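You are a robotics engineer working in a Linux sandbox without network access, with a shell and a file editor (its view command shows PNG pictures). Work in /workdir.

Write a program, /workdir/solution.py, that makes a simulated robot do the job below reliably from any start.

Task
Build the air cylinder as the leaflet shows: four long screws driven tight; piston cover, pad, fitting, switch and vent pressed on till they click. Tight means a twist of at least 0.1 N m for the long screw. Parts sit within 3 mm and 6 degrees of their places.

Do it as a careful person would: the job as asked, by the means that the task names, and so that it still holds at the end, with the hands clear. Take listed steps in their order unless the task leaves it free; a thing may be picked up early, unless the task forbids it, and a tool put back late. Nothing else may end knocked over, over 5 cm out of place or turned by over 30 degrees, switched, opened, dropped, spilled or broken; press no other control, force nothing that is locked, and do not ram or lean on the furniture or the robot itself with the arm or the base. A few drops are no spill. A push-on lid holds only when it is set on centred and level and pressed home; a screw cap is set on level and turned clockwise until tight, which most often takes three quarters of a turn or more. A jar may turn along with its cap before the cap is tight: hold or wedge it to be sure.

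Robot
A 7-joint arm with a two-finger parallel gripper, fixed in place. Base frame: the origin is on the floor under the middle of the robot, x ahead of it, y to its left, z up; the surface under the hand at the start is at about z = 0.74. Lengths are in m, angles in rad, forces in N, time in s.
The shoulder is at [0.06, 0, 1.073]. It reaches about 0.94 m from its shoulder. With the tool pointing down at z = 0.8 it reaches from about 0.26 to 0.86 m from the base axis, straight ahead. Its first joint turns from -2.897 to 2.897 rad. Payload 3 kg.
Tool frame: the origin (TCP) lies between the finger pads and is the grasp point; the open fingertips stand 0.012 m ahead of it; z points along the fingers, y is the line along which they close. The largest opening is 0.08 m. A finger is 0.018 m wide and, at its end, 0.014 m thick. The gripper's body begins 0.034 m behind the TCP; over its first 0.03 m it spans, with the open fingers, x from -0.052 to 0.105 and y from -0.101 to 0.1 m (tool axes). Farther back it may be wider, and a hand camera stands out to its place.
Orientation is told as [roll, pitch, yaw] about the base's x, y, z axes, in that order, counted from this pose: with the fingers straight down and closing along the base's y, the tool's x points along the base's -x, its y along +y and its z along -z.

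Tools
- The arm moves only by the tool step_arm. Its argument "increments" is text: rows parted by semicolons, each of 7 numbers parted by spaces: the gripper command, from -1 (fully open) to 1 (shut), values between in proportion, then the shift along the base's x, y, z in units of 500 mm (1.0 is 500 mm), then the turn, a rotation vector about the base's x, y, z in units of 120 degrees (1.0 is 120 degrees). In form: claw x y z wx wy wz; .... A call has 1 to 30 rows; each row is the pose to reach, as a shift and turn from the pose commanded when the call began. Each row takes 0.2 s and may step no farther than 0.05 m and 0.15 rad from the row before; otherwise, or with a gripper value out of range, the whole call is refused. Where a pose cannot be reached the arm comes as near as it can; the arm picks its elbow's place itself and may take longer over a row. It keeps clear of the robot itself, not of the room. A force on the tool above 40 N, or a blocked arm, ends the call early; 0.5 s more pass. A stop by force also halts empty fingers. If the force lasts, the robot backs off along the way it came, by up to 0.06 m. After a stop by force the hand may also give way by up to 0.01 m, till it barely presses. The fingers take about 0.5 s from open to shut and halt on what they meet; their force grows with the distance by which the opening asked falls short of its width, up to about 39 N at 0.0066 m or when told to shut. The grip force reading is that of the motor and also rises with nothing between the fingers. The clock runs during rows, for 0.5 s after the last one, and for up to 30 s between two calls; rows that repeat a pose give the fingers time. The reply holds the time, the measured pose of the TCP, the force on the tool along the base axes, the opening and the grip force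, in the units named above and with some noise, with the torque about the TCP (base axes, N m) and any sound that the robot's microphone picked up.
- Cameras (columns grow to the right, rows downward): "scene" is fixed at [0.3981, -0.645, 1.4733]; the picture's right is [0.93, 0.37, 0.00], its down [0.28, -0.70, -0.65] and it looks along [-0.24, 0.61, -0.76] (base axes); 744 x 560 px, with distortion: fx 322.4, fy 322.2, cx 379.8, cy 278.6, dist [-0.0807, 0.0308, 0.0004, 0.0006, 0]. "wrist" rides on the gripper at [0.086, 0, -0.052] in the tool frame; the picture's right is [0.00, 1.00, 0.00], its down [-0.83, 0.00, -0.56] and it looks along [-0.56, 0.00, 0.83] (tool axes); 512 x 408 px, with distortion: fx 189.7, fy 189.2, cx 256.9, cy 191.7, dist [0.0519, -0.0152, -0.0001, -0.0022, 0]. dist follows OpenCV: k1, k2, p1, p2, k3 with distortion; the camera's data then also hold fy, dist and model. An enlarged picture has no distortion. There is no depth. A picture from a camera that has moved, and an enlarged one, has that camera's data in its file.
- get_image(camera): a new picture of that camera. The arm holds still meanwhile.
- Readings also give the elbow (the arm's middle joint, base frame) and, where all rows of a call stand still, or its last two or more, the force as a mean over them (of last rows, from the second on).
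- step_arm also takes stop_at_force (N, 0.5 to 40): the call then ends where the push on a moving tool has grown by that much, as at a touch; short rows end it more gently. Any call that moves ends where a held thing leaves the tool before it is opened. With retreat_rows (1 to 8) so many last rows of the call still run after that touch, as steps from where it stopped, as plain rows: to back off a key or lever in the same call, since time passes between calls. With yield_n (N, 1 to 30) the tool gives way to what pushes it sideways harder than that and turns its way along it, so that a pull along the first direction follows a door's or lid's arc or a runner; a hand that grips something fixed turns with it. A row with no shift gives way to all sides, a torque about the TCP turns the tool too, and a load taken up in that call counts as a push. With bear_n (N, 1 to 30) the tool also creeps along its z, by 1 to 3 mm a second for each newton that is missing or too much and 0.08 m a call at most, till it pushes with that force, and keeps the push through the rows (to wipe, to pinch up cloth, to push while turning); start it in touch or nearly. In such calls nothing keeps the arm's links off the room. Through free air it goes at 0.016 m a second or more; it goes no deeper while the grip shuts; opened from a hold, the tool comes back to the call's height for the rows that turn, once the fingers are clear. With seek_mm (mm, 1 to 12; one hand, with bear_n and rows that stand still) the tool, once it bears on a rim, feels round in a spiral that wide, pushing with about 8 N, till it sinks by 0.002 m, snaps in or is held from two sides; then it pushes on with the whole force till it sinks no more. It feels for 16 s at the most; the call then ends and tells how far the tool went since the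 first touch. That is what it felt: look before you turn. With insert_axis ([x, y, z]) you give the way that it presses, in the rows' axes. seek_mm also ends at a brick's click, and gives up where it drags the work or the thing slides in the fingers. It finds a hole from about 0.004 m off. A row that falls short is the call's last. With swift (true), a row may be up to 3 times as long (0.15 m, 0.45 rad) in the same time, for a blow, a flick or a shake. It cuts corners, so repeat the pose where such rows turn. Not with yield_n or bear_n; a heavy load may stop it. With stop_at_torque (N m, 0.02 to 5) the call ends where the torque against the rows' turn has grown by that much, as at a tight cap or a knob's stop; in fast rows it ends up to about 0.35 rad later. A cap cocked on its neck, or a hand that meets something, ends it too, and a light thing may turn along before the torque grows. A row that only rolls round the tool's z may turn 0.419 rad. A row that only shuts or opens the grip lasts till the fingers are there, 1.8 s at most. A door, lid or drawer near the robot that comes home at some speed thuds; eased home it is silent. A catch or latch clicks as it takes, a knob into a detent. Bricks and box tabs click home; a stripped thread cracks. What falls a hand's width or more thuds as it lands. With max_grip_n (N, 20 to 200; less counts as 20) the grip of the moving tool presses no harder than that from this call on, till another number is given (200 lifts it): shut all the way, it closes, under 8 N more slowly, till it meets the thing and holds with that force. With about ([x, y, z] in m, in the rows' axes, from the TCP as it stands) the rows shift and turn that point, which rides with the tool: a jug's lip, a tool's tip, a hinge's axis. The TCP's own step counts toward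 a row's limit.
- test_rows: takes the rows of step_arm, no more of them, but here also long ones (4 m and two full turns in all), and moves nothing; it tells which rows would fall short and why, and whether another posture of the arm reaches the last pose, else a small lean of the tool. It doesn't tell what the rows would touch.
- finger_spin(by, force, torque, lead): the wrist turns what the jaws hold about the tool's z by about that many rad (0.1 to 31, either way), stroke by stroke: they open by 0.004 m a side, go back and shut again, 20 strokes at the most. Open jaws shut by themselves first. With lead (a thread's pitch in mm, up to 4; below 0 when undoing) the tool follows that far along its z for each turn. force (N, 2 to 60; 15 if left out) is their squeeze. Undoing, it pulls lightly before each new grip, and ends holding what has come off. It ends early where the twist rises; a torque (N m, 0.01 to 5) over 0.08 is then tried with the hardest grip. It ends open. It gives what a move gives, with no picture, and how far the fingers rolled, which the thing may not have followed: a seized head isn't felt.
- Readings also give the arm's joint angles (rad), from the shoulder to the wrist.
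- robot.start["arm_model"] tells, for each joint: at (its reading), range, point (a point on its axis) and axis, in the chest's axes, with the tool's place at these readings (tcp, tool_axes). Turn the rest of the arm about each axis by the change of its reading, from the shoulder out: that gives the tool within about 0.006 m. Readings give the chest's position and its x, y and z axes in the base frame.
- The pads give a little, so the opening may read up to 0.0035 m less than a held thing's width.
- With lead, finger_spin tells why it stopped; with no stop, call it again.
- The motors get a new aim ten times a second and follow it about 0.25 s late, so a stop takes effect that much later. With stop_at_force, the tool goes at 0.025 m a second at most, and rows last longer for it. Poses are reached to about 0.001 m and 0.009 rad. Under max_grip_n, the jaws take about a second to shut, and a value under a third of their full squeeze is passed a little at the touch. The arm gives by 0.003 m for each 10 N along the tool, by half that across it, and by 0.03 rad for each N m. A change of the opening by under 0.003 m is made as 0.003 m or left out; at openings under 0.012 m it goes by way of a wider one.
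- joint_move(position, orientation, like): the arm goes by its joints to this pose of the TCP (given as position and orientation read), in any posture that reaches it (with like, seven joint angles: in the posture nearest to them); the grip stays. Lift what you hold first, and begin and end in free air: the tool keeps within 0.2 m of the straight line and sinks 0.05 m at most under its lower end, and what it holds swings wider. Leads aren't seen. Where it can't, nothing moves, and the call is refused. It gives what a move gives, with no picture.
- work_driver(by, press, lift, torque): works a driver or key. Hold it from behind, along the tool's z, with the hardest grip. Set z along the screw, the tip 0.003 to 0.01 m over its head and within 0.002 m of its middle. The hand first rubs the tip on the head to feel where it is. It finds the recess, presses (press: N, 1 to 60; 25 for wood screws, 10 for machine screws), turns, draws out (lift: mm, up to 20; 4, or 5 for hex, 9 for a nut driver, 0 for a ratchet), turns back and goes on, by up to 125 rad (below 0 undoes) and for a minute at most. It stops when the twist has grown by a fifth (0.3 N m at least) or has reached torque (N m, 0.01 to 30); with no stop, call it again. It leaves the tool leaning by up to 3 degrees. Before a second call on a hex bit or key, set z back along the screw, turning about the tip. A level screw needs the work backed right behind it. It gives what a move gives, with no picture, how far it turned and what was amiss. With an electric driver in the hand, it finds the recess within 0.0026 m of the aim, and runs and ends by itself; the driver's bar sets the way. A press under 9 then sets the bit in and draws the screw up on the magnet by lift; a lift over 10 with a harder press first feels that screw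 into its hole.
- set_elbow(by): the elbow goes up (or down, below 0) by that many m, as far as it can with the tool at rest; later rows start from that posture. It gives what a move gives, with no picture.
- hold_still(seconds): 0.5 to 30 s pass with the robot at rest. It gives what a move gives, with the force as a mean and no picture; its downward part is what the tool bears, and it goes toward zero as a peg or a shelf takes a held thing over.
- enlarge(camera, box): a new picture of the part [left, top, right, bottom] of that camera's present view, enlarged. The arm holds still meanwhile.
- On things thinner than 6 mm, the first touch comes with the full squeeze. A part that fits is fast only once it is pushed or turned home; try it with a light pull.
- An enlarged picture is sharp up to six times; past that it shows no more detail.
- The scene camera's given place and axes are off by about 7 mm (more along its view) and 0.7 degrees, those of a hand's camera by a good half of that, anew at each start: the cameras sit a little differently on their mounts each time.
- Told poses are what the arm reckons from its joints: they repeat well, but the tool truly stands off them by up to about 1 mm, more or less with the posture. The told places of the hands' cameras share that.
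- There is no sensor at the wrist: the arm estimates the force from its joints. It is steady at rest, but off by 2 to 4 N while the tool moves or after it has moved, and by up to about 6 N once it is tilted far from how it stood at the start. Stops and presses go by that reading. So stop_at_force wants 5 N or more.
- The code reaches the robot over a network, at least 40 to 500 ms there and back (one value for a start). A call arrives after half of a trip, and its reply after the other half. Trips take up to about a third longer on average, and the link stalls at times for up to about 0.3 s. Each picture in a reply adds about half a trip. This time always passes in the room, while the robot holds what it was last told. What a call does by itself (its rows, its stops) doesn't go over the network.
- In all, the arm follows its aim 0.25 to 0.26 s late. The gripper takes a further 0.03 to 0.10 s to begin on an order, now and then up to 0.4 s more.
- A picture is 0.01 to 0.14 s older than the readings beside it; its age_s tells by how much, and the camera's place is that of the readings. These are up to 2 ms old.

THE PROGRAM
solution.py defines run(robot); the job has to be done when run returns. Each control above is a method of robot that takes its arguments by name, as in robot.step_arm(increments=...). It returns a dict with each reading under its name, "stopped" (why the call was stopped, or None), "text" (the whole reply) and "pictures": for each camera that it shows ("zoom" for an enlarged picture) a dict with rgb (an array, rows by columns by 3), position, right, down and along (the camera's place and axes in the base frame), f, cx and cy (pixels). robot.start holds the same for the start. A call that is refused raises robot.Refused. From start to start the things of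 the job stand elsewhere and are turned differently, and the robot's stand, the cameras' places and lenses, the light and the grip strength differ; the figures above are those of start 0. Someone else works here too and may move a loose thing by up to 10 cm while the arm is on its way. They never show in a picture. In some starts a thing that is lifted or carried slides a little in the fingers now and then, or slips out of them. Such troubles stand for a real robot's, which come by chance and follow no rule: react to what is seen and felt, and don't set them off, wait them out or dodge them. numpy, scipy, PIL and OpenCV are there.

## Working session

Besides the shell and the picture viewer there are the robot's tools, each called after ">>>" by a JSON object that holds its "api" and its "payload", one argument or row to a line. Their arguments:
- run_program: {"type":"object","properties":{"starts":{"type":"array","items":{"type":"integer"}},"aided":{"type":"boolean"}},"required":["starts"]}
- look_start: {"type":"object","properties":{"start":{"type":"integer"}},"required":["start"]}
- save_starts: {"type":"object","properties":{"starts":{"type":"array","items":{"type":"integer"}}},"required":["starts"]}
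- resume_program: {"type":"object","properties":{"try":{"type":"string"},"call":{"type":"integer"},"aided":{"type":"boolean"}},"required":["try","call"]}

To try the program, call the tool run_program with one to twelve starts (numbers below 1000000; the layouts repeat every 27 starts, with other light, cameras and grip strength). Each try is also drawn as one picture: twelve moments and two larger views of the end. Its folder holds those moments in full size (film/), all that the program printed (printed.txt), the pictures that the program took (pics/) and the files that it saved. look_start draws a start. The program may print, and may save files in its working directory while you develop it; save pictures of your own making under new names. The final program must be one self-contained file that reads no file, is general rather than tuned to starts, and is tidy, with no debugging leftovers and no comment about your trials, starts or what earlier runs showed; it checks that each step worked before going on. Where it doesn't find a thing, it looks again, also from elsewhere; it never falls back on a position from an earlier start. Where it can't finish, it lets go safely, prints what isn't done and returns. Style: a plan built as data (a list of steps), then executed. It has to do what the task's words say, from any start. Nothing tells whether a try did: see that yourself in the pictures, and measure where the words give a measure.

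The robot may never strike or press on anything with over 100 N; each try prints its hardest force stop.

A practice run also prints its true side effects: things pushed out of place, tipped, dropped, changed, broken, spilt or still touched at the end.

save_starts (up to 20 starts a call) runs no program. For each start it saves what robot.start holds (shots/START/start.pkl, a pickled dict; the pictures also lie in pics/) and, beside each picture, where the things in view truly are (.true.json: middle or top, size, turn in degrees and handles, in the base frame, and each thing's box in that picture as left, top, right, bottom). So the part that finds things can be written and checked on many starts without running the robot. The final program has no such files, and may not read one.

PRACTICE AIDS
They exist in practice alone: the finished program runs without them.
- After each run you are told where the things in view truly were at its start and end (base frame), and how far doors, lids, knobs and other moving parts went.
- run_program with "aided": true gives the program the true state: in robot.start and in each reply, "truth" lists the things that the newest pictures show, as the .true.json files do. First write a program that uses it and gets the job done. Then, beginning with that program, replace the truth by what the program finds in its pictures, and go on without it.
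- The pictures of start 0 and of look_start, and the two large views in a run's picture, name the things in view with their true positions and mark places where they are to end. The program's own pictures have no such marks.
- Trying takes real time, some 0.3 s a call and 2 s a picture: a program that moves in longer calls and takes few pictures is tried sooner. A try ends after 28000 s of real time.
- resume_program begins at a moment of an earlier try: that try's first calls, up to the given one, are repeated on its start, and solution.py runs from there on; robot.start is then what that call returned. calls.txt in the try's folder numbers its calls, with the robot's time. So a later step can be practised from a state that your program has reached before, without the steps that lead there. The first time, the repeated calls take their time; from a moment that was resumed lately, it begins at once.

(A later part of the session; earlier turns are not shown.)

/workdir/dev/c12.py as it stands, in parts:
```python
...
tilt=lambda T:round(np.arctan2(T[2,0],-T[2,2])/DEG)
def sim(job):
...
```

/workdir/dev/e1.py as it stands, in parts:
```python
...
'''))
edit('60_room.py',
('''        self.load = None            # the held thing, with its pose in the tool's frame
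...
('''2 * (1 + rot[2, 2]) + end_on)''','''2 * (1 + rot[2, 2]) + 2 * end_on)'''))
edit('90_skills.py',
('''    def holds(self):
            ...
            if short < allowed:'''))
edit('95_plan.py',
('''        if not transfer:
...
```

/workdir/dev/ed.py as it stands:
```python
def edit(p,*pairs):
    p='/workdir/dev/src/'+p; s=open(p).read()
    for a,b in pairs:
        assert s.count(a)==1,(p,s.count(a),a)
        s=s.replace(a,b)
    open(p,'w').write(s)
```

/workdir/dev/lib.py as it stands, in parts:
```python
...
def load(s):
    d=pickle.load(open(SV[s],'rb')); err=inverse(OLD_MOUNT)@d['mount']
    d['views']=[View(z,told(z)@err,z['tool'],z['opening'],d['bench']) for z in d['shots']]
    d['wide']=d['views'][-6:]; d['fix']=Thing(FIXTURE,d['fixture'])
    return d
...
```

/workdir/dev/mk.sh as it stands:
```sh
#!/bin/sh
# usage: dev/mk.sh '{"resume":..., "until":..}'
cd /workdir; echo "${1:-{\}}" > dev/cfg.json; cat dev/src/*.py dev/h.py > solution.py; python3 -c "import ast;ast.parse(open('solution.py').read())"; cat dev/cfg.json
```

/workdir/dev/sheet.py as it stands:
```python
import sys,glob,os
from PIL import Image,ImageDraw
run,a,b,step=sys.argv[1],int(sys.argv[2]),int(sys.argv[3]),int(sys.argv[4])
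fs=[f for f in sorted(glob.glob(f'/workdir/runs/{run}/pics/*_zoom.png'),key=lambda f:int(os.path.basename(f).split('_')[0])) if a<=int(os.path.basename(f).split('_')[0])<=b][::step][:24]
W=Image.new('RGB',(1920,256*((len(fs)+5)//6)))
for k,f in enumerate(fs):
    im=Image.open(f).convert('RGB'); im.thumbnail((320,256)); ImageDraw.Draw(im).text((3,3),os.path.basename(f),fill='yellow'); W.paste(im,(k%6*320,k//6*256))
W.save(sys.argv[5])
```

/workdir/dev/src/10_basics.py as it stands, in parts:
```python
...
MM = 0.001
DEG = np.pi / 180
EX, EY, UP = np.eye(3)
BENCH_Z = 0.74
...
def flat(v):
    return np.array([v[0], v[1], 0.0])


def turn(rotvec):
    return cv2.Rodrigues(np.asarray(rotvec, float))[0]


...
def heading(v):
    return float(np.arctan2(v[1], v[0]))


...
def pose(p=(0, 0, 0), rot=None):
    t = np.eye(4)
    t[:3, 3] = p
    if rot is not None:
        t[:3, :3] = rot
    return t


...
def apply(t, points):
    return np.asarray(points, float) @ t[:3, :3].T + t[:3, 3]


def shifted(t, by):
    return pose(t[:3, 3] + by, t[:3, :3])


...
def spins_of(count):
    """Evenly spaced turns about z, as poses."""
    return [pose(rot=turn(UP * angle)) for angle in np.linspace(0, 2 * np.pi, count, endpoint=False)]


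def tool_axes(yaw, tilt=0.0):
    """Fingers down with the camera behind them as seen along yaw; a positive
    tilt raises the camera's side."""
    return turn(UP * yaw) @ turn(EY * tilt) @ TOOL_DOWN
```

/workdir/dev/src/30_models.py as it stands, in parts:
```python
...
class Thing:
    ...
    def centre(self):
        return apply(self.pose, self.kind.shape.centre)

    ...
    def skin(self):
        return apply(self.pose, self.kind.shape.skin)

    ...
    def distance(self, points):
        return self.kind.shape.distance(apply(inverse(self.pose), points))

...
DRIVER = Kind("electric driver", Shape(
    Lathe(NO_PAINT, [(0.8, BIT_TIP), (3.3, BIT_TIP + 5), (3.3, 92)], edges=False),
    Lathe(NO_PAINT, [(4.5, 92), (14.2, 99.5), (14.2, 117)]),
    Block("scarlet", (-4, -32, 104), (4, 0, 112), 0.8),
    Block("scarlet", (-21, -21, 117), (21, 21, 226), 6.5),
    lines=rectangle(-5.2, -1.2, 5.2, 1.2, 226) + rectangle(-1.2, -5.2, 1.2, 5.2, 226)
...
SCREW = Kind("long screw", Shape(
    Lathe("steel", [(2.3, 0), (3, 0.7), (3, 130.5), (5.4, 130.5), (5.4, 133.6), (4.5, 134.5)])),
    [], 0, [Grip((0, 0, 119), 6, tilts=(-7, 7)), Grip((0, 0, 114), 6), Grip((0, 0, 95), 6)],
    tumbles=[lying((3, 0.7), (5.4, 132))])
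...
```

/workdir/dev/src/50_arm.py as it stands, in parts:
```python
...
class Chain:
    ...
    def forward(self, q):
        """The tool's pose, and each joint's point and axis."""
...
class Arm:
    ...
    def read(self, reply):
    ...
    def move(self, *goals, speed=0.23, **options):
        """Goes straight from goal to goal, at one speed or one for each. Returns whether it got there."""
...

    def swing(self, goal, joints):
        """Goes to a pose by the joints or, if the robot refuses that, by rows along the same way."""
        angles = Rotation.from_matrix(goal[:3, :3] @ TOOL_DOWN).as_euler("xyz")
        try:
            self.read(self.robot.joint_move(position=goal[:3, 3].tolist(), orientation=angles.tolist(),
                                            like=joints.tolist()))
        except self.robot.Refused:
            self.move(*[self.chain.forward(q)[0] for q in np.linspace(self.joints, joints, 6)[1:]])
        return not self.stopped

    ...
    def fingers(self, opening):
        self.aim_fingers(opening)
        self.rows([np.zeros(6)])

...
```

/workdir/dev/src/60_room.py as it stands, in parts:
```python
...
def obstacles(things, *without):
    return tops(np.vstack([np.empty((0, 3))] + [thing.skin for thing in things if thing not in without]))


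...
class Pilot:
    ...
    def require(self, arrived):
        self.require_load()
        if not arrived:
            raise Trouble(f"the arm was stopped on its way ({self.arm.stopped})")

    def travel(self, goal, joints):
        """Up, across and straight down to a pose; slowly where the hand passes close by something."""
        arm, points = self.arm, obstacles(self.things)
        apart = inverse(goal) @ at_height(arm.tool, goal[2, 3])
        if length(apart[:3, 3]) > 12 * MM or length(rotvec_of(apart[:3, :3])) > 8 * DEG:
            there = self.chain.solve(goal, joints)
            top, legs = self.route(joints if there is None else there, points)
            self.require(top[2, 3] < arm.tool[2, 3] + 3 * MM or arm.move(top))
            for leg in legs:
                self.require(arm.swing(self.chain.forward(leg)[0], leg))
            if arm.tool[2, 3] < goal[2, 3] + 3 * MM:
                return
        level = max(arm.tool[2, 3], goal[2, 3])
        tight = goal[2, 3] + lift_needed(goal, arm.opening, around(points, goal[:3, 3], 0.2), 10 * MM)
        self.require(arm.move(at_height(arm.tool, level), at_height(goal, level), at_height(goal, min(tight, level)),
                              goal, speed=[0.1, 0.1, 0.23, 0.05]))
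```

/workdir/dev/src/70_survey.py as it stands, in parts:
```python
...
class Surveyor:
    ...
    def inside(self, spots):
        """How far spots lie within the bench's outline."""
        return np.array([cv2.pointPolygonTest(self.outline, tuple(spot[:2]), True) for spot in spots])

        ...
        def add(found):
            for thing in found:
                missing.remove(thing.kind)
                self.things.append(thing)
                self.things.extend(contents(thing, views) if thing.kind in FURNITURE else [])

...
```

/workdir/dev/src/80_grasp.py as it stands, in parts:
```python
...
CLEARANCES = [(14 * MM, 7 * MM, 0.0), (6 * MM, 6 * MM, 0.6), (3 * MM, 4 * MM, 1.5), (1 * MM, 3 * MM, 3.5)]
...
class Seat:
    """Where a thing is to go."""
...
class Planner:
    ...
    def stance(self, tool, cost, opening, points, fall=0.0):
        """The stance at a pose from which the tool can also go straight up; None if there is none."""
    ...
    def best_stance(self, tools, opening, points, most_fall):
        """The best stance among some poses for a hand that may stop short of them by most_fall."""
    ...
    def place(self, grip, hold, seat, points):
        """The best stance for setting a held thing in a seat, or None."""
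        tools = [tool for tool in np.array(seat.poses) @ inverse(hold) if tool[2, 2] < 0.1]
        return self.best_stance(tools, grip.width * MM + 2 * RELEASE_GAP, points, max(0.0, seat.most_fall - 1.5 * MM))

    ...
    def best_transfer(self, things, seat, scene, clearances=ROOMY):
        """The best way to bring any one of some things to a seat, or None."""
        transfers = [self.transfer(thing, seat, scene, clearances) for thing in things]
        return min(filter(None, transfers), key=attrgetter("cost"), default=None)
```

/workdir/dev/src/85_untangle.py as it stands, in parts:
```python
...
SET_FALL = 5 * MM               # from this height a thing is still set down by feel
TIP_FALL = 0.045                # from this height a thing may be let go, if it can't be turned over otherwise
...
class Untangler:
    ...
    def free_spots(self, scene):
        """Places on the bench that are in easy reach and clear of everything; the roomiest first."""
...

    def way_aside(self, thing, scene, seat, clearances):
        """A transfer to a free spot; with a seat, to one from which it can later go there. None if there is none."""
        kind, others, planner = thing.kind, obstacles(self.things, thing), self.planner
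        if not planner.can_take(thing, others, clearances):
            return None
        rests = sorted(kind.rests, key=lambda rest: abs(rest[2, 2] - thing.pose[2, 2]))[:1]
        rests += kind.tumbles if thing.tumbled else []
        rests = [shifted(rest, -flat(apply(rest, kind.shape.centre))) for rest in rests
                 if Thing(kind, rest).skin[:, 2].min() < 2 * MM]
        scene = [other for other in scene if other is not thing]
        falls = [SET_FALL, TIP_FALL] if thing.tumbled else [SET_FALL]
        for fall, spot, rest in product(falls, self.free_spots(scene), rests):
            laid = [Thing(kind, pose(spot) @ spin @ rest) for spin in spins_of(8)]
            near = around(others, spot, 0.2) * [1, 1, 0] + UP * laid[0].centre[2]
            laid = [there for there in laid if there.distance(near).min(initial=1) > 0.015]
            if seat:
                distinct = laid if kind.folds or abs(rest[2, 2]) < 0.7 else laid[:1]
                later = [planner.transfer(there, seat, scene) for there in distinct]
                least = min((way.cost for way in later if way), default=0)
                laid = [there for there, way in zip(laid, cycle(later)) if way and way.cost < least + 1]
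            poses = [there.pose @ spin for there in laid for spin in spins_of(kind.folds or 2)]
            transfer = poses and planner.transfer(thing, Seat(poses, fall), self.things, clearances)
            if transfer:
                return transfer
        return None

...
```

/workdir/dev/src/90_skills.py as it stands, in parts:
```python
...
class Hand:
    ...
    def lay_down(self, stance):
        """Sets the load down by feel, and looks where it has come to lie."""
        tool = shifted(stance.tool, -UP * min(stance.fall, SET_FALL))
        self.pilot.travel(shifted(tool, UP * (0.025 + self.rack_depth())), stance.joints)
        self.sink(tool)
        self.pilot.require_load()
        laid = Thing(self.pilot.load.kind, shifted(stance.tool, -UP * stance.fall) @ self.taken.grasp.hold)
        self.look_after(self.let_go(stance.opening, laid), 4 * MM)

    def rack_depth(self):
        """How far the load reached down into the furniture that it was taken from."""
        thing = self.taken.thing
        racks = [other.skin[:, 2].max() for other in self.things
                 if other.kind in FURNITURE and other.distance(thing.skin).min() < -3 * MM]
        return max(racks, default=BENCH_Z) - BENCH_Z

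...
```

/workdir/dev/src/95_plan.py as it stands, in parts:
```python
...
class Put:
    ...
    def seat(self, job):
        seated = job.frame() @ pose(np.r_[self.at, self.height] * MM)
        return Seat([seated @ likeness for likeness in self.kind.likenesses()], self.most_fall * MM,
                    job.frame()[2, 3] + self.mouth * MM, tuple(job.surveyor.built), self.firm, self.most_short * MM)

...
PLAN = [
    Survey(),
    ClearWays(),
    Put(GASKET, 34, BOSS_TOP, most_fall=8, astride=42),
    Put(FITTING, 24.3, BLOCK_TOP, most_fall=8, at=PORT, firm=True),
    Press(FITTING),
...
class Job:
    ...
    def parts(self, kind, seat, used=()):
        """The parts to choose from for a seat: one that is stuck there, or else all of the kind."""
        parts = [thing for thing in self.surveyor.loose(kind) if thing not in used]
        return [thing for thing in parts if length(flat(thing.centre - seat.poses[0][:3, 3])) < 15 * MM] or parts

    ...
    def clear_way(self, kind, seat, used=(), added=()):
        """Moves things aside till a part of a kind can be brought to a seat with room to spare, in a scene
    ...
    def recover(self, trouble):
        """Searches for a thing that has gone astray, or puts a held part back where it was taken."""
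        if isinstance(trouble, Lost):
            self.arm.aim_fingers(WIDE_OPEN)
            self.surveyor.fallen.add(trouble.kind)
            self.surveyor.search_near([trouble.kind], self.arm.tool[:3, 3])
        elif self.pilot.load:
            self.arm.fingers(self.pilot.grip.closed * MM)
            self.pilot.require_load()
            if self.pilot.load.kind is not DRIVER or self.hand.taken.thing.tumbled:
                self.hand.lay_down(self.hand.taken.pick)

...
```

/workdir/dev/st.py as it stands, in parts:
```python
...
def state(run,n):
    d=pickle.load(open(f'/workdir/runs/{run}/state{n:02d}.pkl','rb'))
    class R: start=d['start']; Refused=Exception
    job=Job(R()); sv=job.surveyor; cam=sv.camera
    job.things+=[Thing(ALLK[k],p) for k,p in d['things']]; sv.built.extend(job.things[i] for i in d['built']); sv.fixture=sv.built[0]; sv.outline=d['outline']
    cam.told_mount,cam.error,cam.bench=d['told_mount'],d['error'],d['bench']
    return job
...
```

View /workdir/dev/a.png

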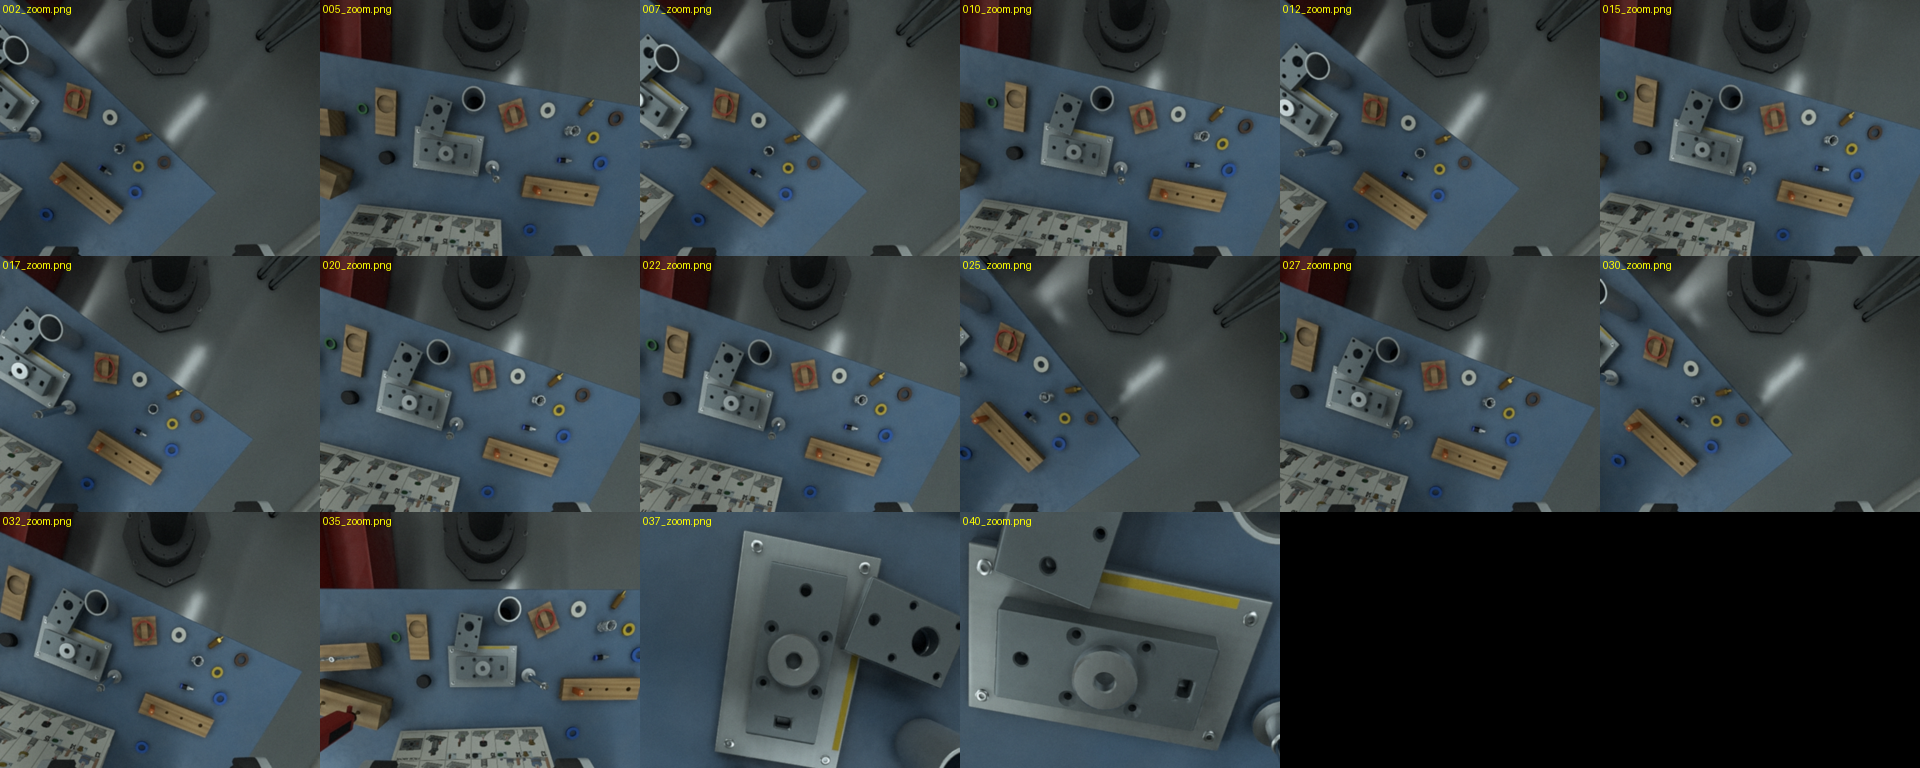

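View /workdir/runs/053_start331/film.png

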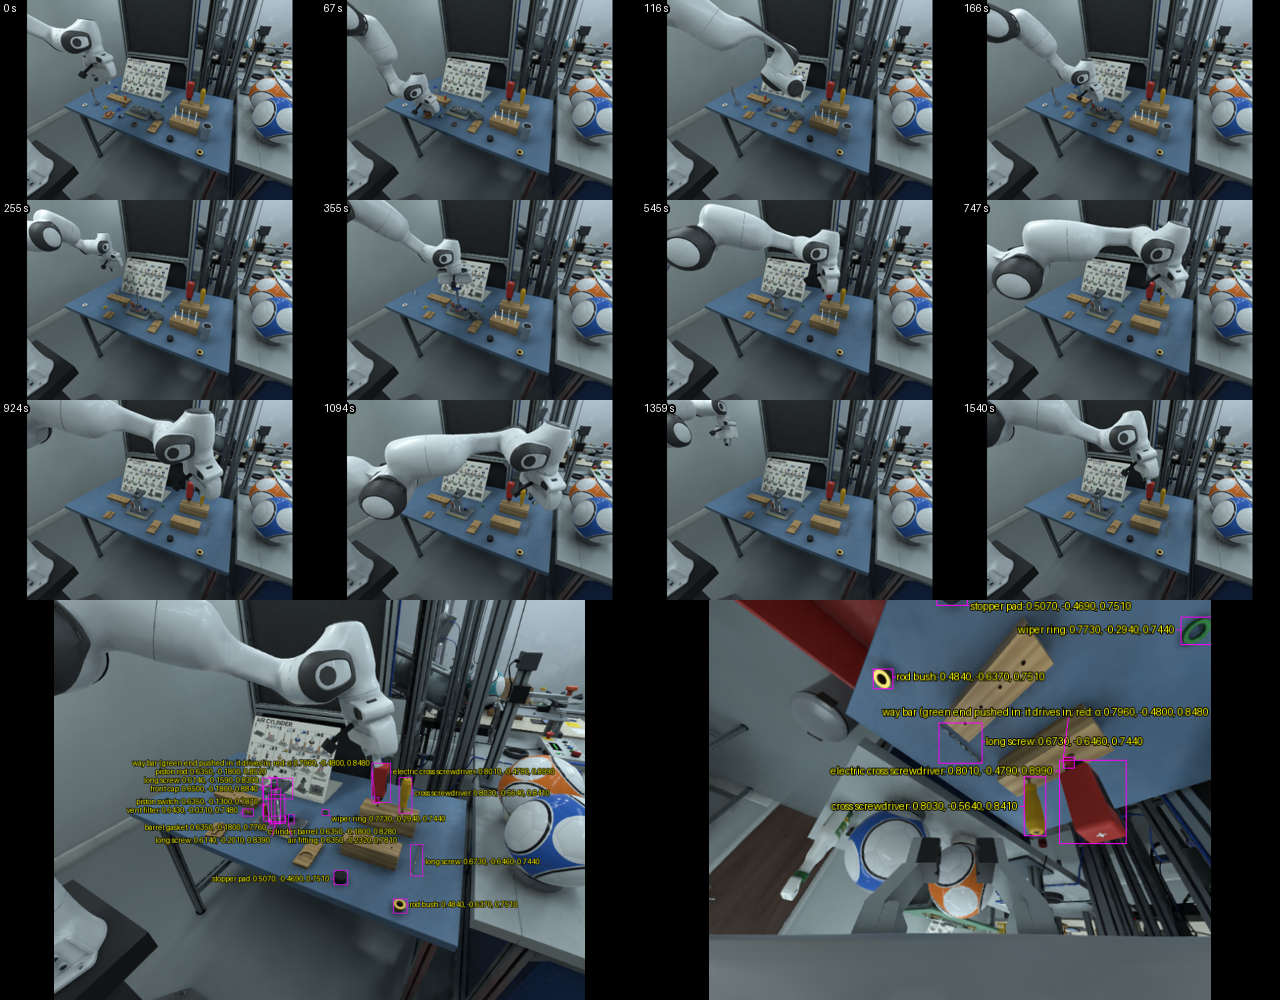

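```bash
cd /workdir; python3 - <<'E'
import glob,os
for r,calls in (('331',(388,470)),('318',(150,215)),('318',(305,345))):
    e=[int(l.split()[0]) for l in open(f'runs/053_start{r}/calls.txt') if 'enlarge' in l]
    fs=sorted(int(os.path.basename(f).split('_')[0]) for f in glob.glob(f'runs/053_start{r}/pics/*_zoom.png'))
    m=[(c,f) for c,f in zip(e,fs) if calls[0]<=c<=calls[1]]; print(r,m)
    os.system(f'python3 dev/sheet.py 053_start{r} {m[0][1]} {m[-1][1]} 1 dev/s{r}_{calls[0]}.png')
E
sed -n 388,470p runs/053_start331/calls.txt | awk '{printf "%s:%s:%s ", $1,$2,substr($4,1,1)}'
```

```text
331 [(388, 431), (396, 440), (398, 442), (404, 448), (406, 450), (412, 456), (414, 458), (420, 465), (422, 467), (428, 473), (430, 475), (436, 481), (438, 483), (444, 489), (446, 491), (452, 498), (454, 500), (467, 513), (469, 515)]
318 [(151, 177), (153, 179), (155, 181), (163, 190), (165, 192), (167, 194), (169, 196), (175, 203), (177, 205), (181, 209), (182, 210), (184, 212), (186, 215), (194, 223), (196, 225), (198, 228), (200, 230), (202, 232), (204, 234), (206, 237), (207, 238), (215, 247)]
318 [(305, 342), (310, 347), (312, 349), (314, 351), (320, 358), (322, 360), (326, 364), (328, 366), (330, 368), (332, 370), (334, 372), (336, 374), (338, 376), (340, 379), (342, 381), (344, 383)]
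388:601.8:e 389:603.3:s 390:605.1:s 391:606.2:s 392:610.6:s 393:612.7:j 394:614.7:j 395:615.7:s 396:615.9:e 397:617.9:s 398:618.1:e 399:619.4:s 400:621.1:s 401:622.6:s 402:623.7:s 403:624.8:s 404:624.9:e 405:626.9:s 406:627.1:e 407:628.5:s 408:630.2:s 409:631.6:s 410:632.7:s 411:633.8:s 412:634.0:e 413:636.0:s 414:636.1:e 415:637.5:s 416:638.9:s 417:640.5:s 418:641.4:s 419:642.7:s 420:642.8:e 421:644.8:s 422:644.9:e 423:646.3:s 424:647.5:s 425:649.1:s 426:650.1:s 427:651.4:s 428:651.6:e 429:653.5:s 430:653.6:e 431:654.9:s 432:656.3:s 433:657.8:s 434:658.6:s 435:659.9:s 436:660.1:e 437:662.0:s 438:662.2:e 439:663.5:s 440:664.9:s 441:666.4:s 442:667.3:s 443:668.6:s 444:668.7:e 445:670.6:s 446:670.8:e 447:672.3:s 448:673.7:s 449:675.2:s 450:676.1:s 451:677.2:s 452:677.3:e 453:679.3:s 454:679.4:e 455:680.9:s 456:682.3:s 457:683.8:s 458:684.6:s 459:685.5:s 460:686.4:s 461:689.5:j 462:690.9:s 463:694.0:s 464:695.5:s 465:696.6:s 466:698.2:s 467:698.4:e 468:700.4:j 469:700.6:e 470:702.1:j 
```

View /workdir/dev/s331_388.png

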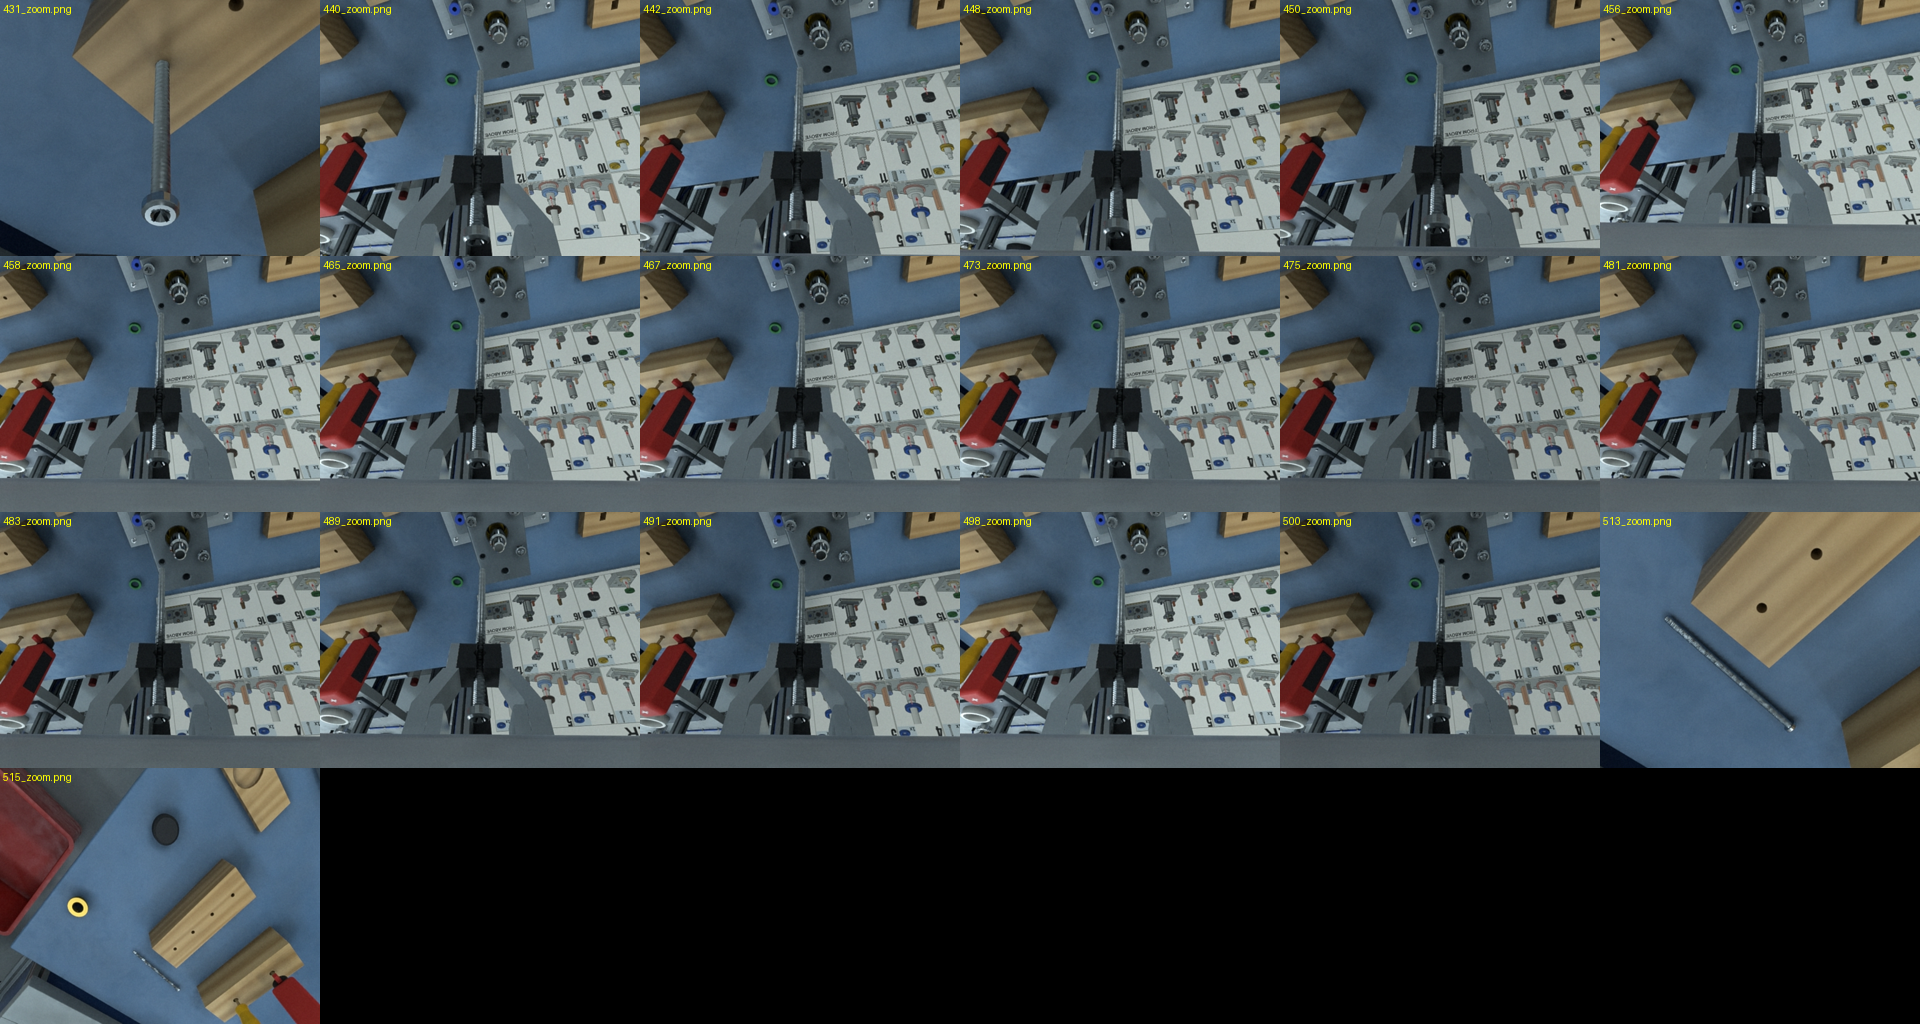

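View /workdir/dev/s318_150.png

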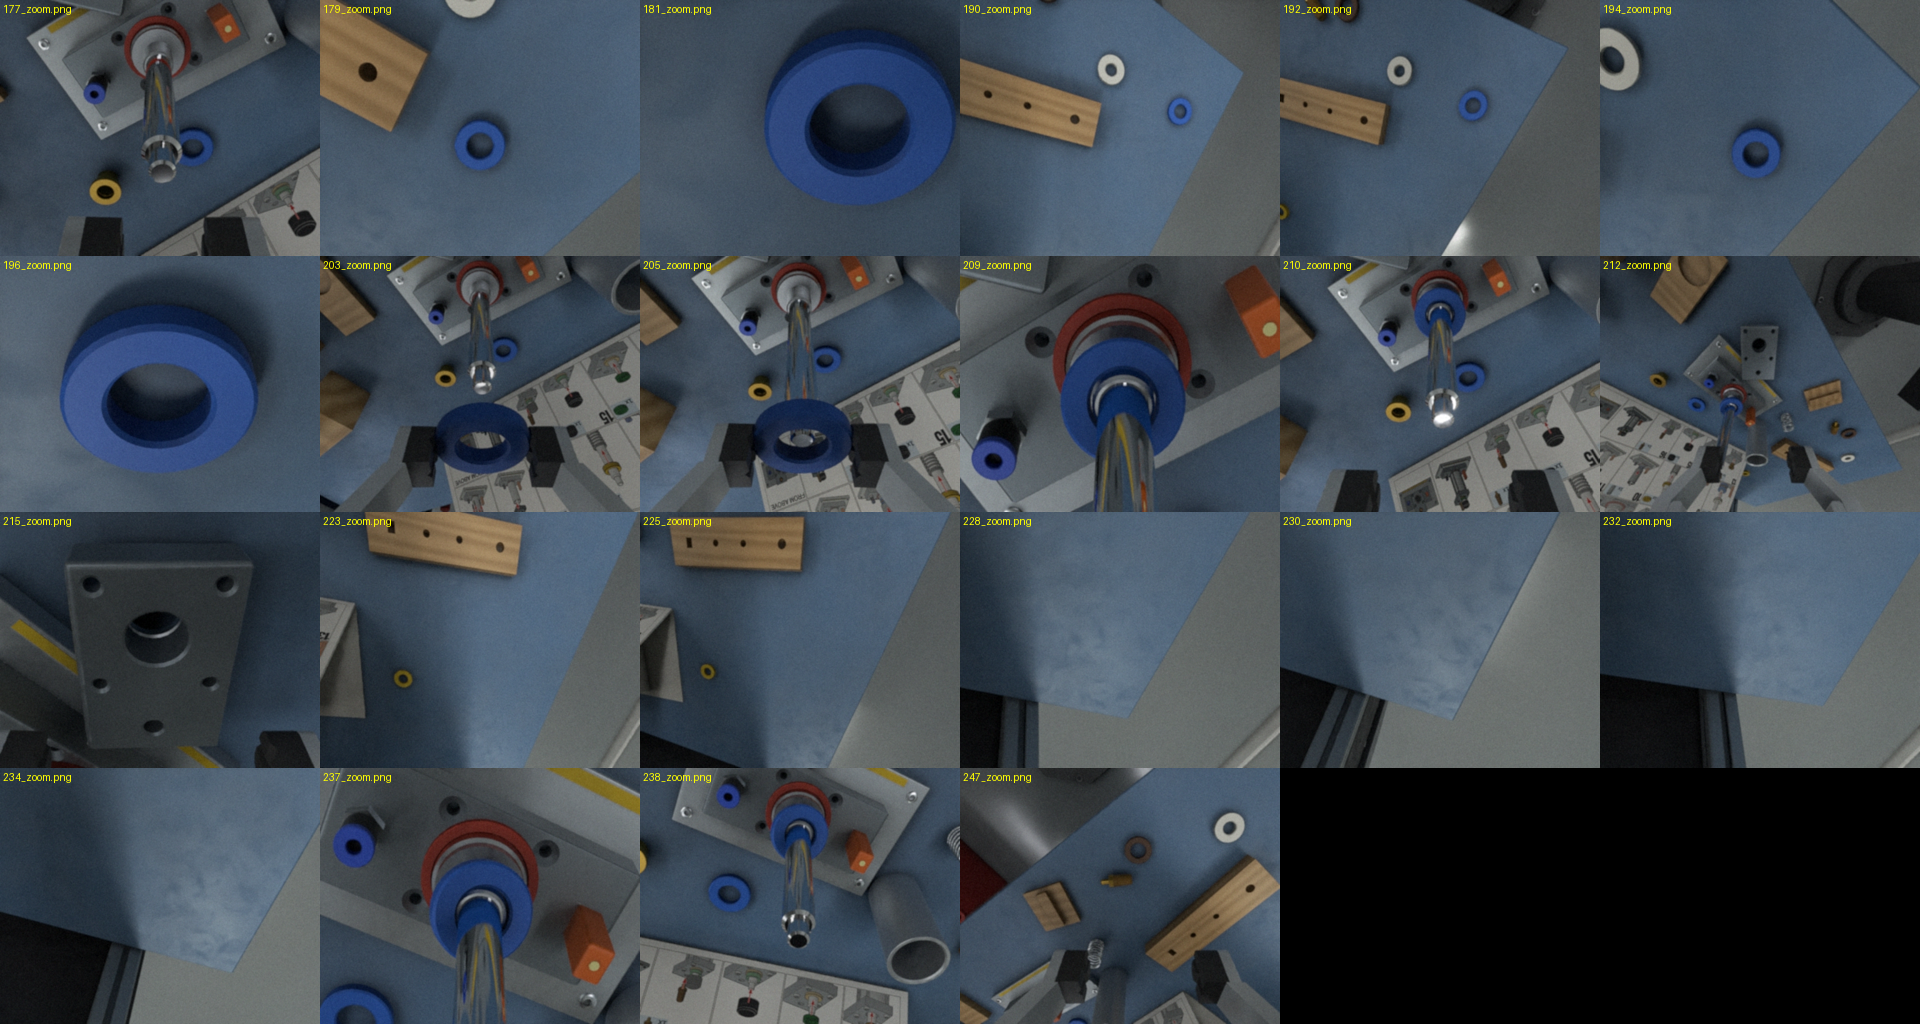

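View /workdir/dev/s318_305.png

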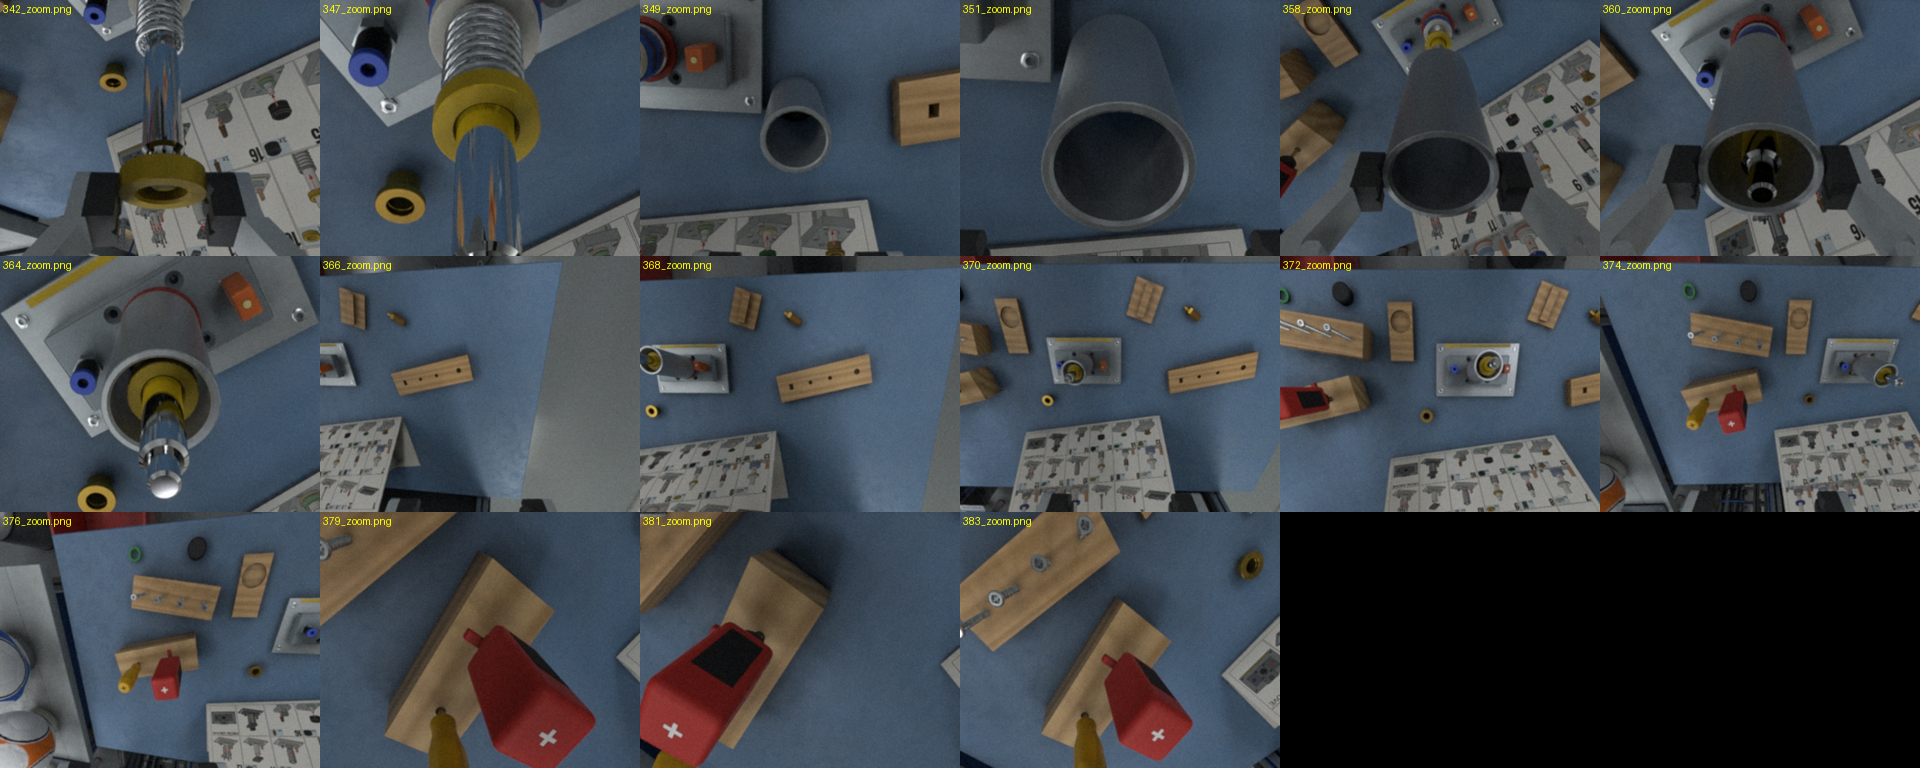

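```bash
cd /workdir; export OMP_NUM_THREADS=1 OPENBLAS_NUM_THREADS=1; sed -n 164,169p dev/src/30_models.py; python3 - <<'E'
import sys; sys.path.insert(0,'dev')
from ed import edit
edit('50_arm.py',('''    def swing(self, goal, joints):
''','''    def glide(self, joints):
        """Goes by rows, and so slowly, along the way that the joints would take to a posture."""
        return self.move(*[self.chain.forward(q)[0] for q in np.linspace(self.joints, joints, 6)[1:]])

    def swing(self, goal, joints):
'''),('''            self.move(*[self.chain.forward(q)[0] for q in np.linspace(self.joints, joints, 6)[1:]])
        return not''','''            self.glide(joints)
        return not'''))
edit('60_room.py',('''    def travel(self, goal, joints):''','''    def travel(self, goal, joints, gently=False):'''),
('''                self.require(arm.swing(self.chain.forward(leg)[0], leg))
''','''                if gently:
                    self.require(arm.glide(leg))
                self.require(arm.swing(self.chain.forward(leg)[0], leg))
'''))
edit('90_skills.py',('''        """Sets the load down by feel, and looks where it has come to lie."""''','''        """Carries the load slowly, as it may near the bench's edge, sets it down by feel and looks where it lies."""'''),
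('''self.rack_depth())), stance.joints)''','''self.rack_depth())), stance.joints, gently=True)'''))
edit('85_untangle.py',('''    def way_aside(self''','''    def flat_stance(self, load, grip):
        """A stance for laying a held thing on its side at a free spot, or None."""
        rest, points = load.kind.tumbles[0], obstacles(self.things)
        rest = shifted(rest, -flat(apply(rest, load.kind.shape.centre)))
        seats = (Seat([pose(spot) @ spin @ rest @ roll for spin, roll in product(spins_of(8), repeat=2)], TIP_FALL)
                 for spot in self.free_spots([]))
        return next(filter(None, (self.planner.place(grip, load.pose, seat, points) for seat in seats)), None)

    def way_aside(self'''))
edit('95_plan.py',('''        """Searches for a thing that has gone astray, or puts a held part back where it was taken."""''','''        """Searches for a thing that has gone astray, or puts a held part back where it was taken.
        A screw is laid flat instead, as it would miss its rack if it has tipped in the fingers."""'''),
('''            if self.pilot.load.kind is not DRIVER or self.hand.taken.thing.tumbled:
''','''            if self.pilot.load.kind is SCREW:
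                self.surveyor.fallen.add(SCREW)
                self.hand.lay_down(self.untangler.flat_stance(self.pilot.load, self.pilot.grip) or self.hand.taken.pick)
            elif self.pilot.load.kind is not DRIVER or self.hand.taken.thing.tumbled:
'''))
E
cd dev; ./mk.sh '{}' >/dev/null; cat > k6.py <<'E'
from c12 import *
for run in ('050_start279','050_start283','044_start277','044_start270','044_start273'):
    job=state(run,20); seat=PLAN[20].seat(job); t=time.time()
    x=job.planner.best_transfer(job.parts(SCREW,seat),seat,job.things,CLEARANCES)
    job.things.remove(x.thing); load=Thing(SCREW,x.grasp.hold)
    st=job.untangler.flat_stance(load,x.grasp.grip)
    if not st: print(run,'NONE'); continue
    laid=Thing(SCREW,shifted(st.tool,-UP*st.fall)@x.grasp.hold); job.things.append(laid)
    gap=min(o.distance(laid.skin).min() for o in job.things if o is not laid)
    out=sim(job); y=job.clear_way(SCREW,seat) or job.planner.best_transfer(job.parts(SCREW,seat),seat,job.things,CLEARANCES)
    print(run,round(st.cost,2),round(st.fall,3),tilt(st.tool),laid.centre.round(3),round(gap,3),job.surveyor.inside(laid.skin).min().round(3),out,y and (round(y.pick.cost,2),round(y.place.cost,2),tilt(y.pick.tool),tilt(y.place.tool)),round(time.time()-t))
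E
python3 k6.py
```

```text
    holes=[(*at, z, 3) for at in BOLTS for z in (0, 18)] + [(*VENT_HOLE, 18, 4)], blanks=[(*VENT_HOLE, 0, 4)])
SCREW = Kind("long screw", Shape(
    Lathe("steel", [(2.3, 0), (3, 0.7), (3, 130.5), (5.4, 130.5), (5.4, 133.6), (4.5, 134.5)])),
    [], 0, [Grip((0, 0, 119), 6, tilts=(-7, 7)), Grip((0, 0, 114), 6), Grip((0, 0, 95), 6)],
    tumbles=[lying((3, 0.7), (5.4, 132))])
BUSH = Kind("bush", Shape(
050_start279 NONE
050_start283 NONE
044_start277 NONE
044_start270 NONE
044_start273 1.58 0.041 74 [0.36  0.632 0.744] 0.106 0.024 [] (np.float64(0.7), np.float64(2.3), 1, 90) 1
```

```bash
cd /workdir; export OMP_NUM_THREADS=1 OPENBLAS_NUM_THREADS=1; python3 - <<'E'
import re
p='dev/src/85_untangle.py'; s=open(p).read()
a=s.index('    def flat_stance'); b=s.index('    def way_aside')
s=s[:a]+'''    def leaning_stance(self, load, opening):
        """A stance with a long load leaning on the bench at a free spot, to lie flat once it is let go. Or None."""
        slants = [pose(rot=tool_axes(yaw * DEG, tilt * DEG)) for yaw, tilt in product(range(0, 360, 30), (-55, 55))]
        skins, points = [apply(tool, load.skin) for tool in slants], obstacles(self.things)
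        tools = [shifted(tool, -flat(skin.mean(0)) - UP * skin[:, 2].min()) for tool, skin in zip(slants, skins)]
        stances = (self.planner.best_stance([shifted(tool, spot) for tool in tools], opening, points, SET_FALL)
                   for spot in self.free_spots([]) if self.surveyor.inside([spot])[0] > 0.1)
        return next(filter(None, stances), None)

'''+s[b:]
open(p,'w').write(s)
import sys; sys.path.insert(0,'dev')
from ed import edit
edit('95_plan.py',('''                self.hand.lay_down(self.untangler.flat_stance(self.pilot.load, self.pilot.grip) or self.hand.taken.pick)
''','''                self.hand.lay_down(self.untangler.leaning_stance(self.pilot.load, 25 * MM) or self.hand.taken.pick)
'''))
E
cd dev; ./mk.sh '{}' >/dev/null; cat > k6.py <<'E'
from c12 import *
for run in ('050_start279','050_start283','050_start302','044_start277','044_start270','044_start273','044_start274','044_start271'):
    job=state(run,20); seat=PLAN[20].seat(job); t=time.time()
    x=job.planner.best_transfer(job.parts(SCREW,seat),seat,job.things,CLEARANCES)
    job.things.remove(x.thing); load=Thing(SCREW,x.grasp.hold)
    st=job.untangler.leaning_stance(load,25*MM)
    if not st: print(run,'NONE'); continue
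    lean=Thing(SCREW,shifted(st.tool,-UP*st.fall)@x.grasp.hold)
    r=SCREW.tumbles[0]; T=pose(rot=turn(UP*(heading(lean.pose[:3,2])-heading(r[:3,2]))))@r
    laid=Thing(SCREW,shifted(T,flat(lean.pose[:3,3]-T[:3,3])+UP*BENCH_Z)); job.things.append(laid)
    gap=min(o.distance(laid.skin).min() for o in job.things if o is not laid)
    out=sim(job); y=job.clear_way(SCREW,seat) or job.planner.best_transfer(job.parts(SCREW,seat),seat,job.things,CLEARANCES)
    print(run,round(st.cost,2),round(st.fall,3),tilt(st.tool),laid.centre.round(3),round(gap,3),job.surveyor.inside(laid.skin).min().round(3),out,y and (round(y.pick.cost,2),round(y.place.cost,2),tilt(y.pick.tool),tilt(y.place.tool)),round(time.time()-t))
E
python3 k6.py; grep "STATE \(17\|18\|20\)" ../runs/050_start283/log.txt ../runs/051_start283/log.txt ../runs/050_start279/log.txt
```

```text
050_start279 0.16 0.0 55 [0.079 0.583 0.744] 0.056 0.056 [] (np.float64(0.64), np.float64(1.5), -1, -90) 2
050_start283 0.13 0.0 55 [0.233 0.538 0.744] 0.078 0.083 [] (np.float64(0.58), np.float64(2.23), -1, -90) 2
050_start302 0.17 0.0 55 [0.238 0.557 0.744] 0.062 0.125 [] (np.float64(0.58), np.float64(2.31), -1, -90) 3
044_start277 NONE
044_start270 0.23 0.0 55 [0.255 0.549 0.744] 0.078 0.059 [] (np.float64(0.57), np.float64(1.5), -1, -90) 2
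044_start273 0.25 0.0 -55 [0.555 0.503 0.744] 0.055 0.195 [] (np.float64(0.59), np.float64(2.3), 1, 90) 1
044_start274 0.43 0.0 55 [0.342 0.663 0.744] 0.055 0.224 [] (np.float64(1.88), np.float64(2.8), 29, -60) 2
044_start271 0.37 0.0 55 [0.133 0.717 0.744] 0.039 0.104 [] (np.float64(0.83), np.float64(1.46), -1, -90) 1
../runs/050_start283/log.txt: 595.0 == STATE 17 call 371 real 909: put the long screw in its place
../runs/050_start283/log.txt: 630.4 == STATE 18 call 393 real 982: put the long screw in its place
../runs/050_start283/log.txt: 686.7 == STATE 20 call 428 real 1108: put the long screw in its place
../runs/051_start283/log.txt: 429.5 == STATE 17 call 261 real 643: put the long screw in its place
../runs/051_start283/log.txt: 463.1 == STATE 18 call 280 real 731: end
../runs/050_start279/log.txt: 477.8 == STATE 17 call 289 real 719: put the long screw in its place
../runs/050_start279/log.txt: 511.1 == STATE 18 call 310 real 783: put the long screw in its place
../runs/050_start279/log.txt: 568.9 == STATE 20 call 346 real 891: put the long screw in its place
```

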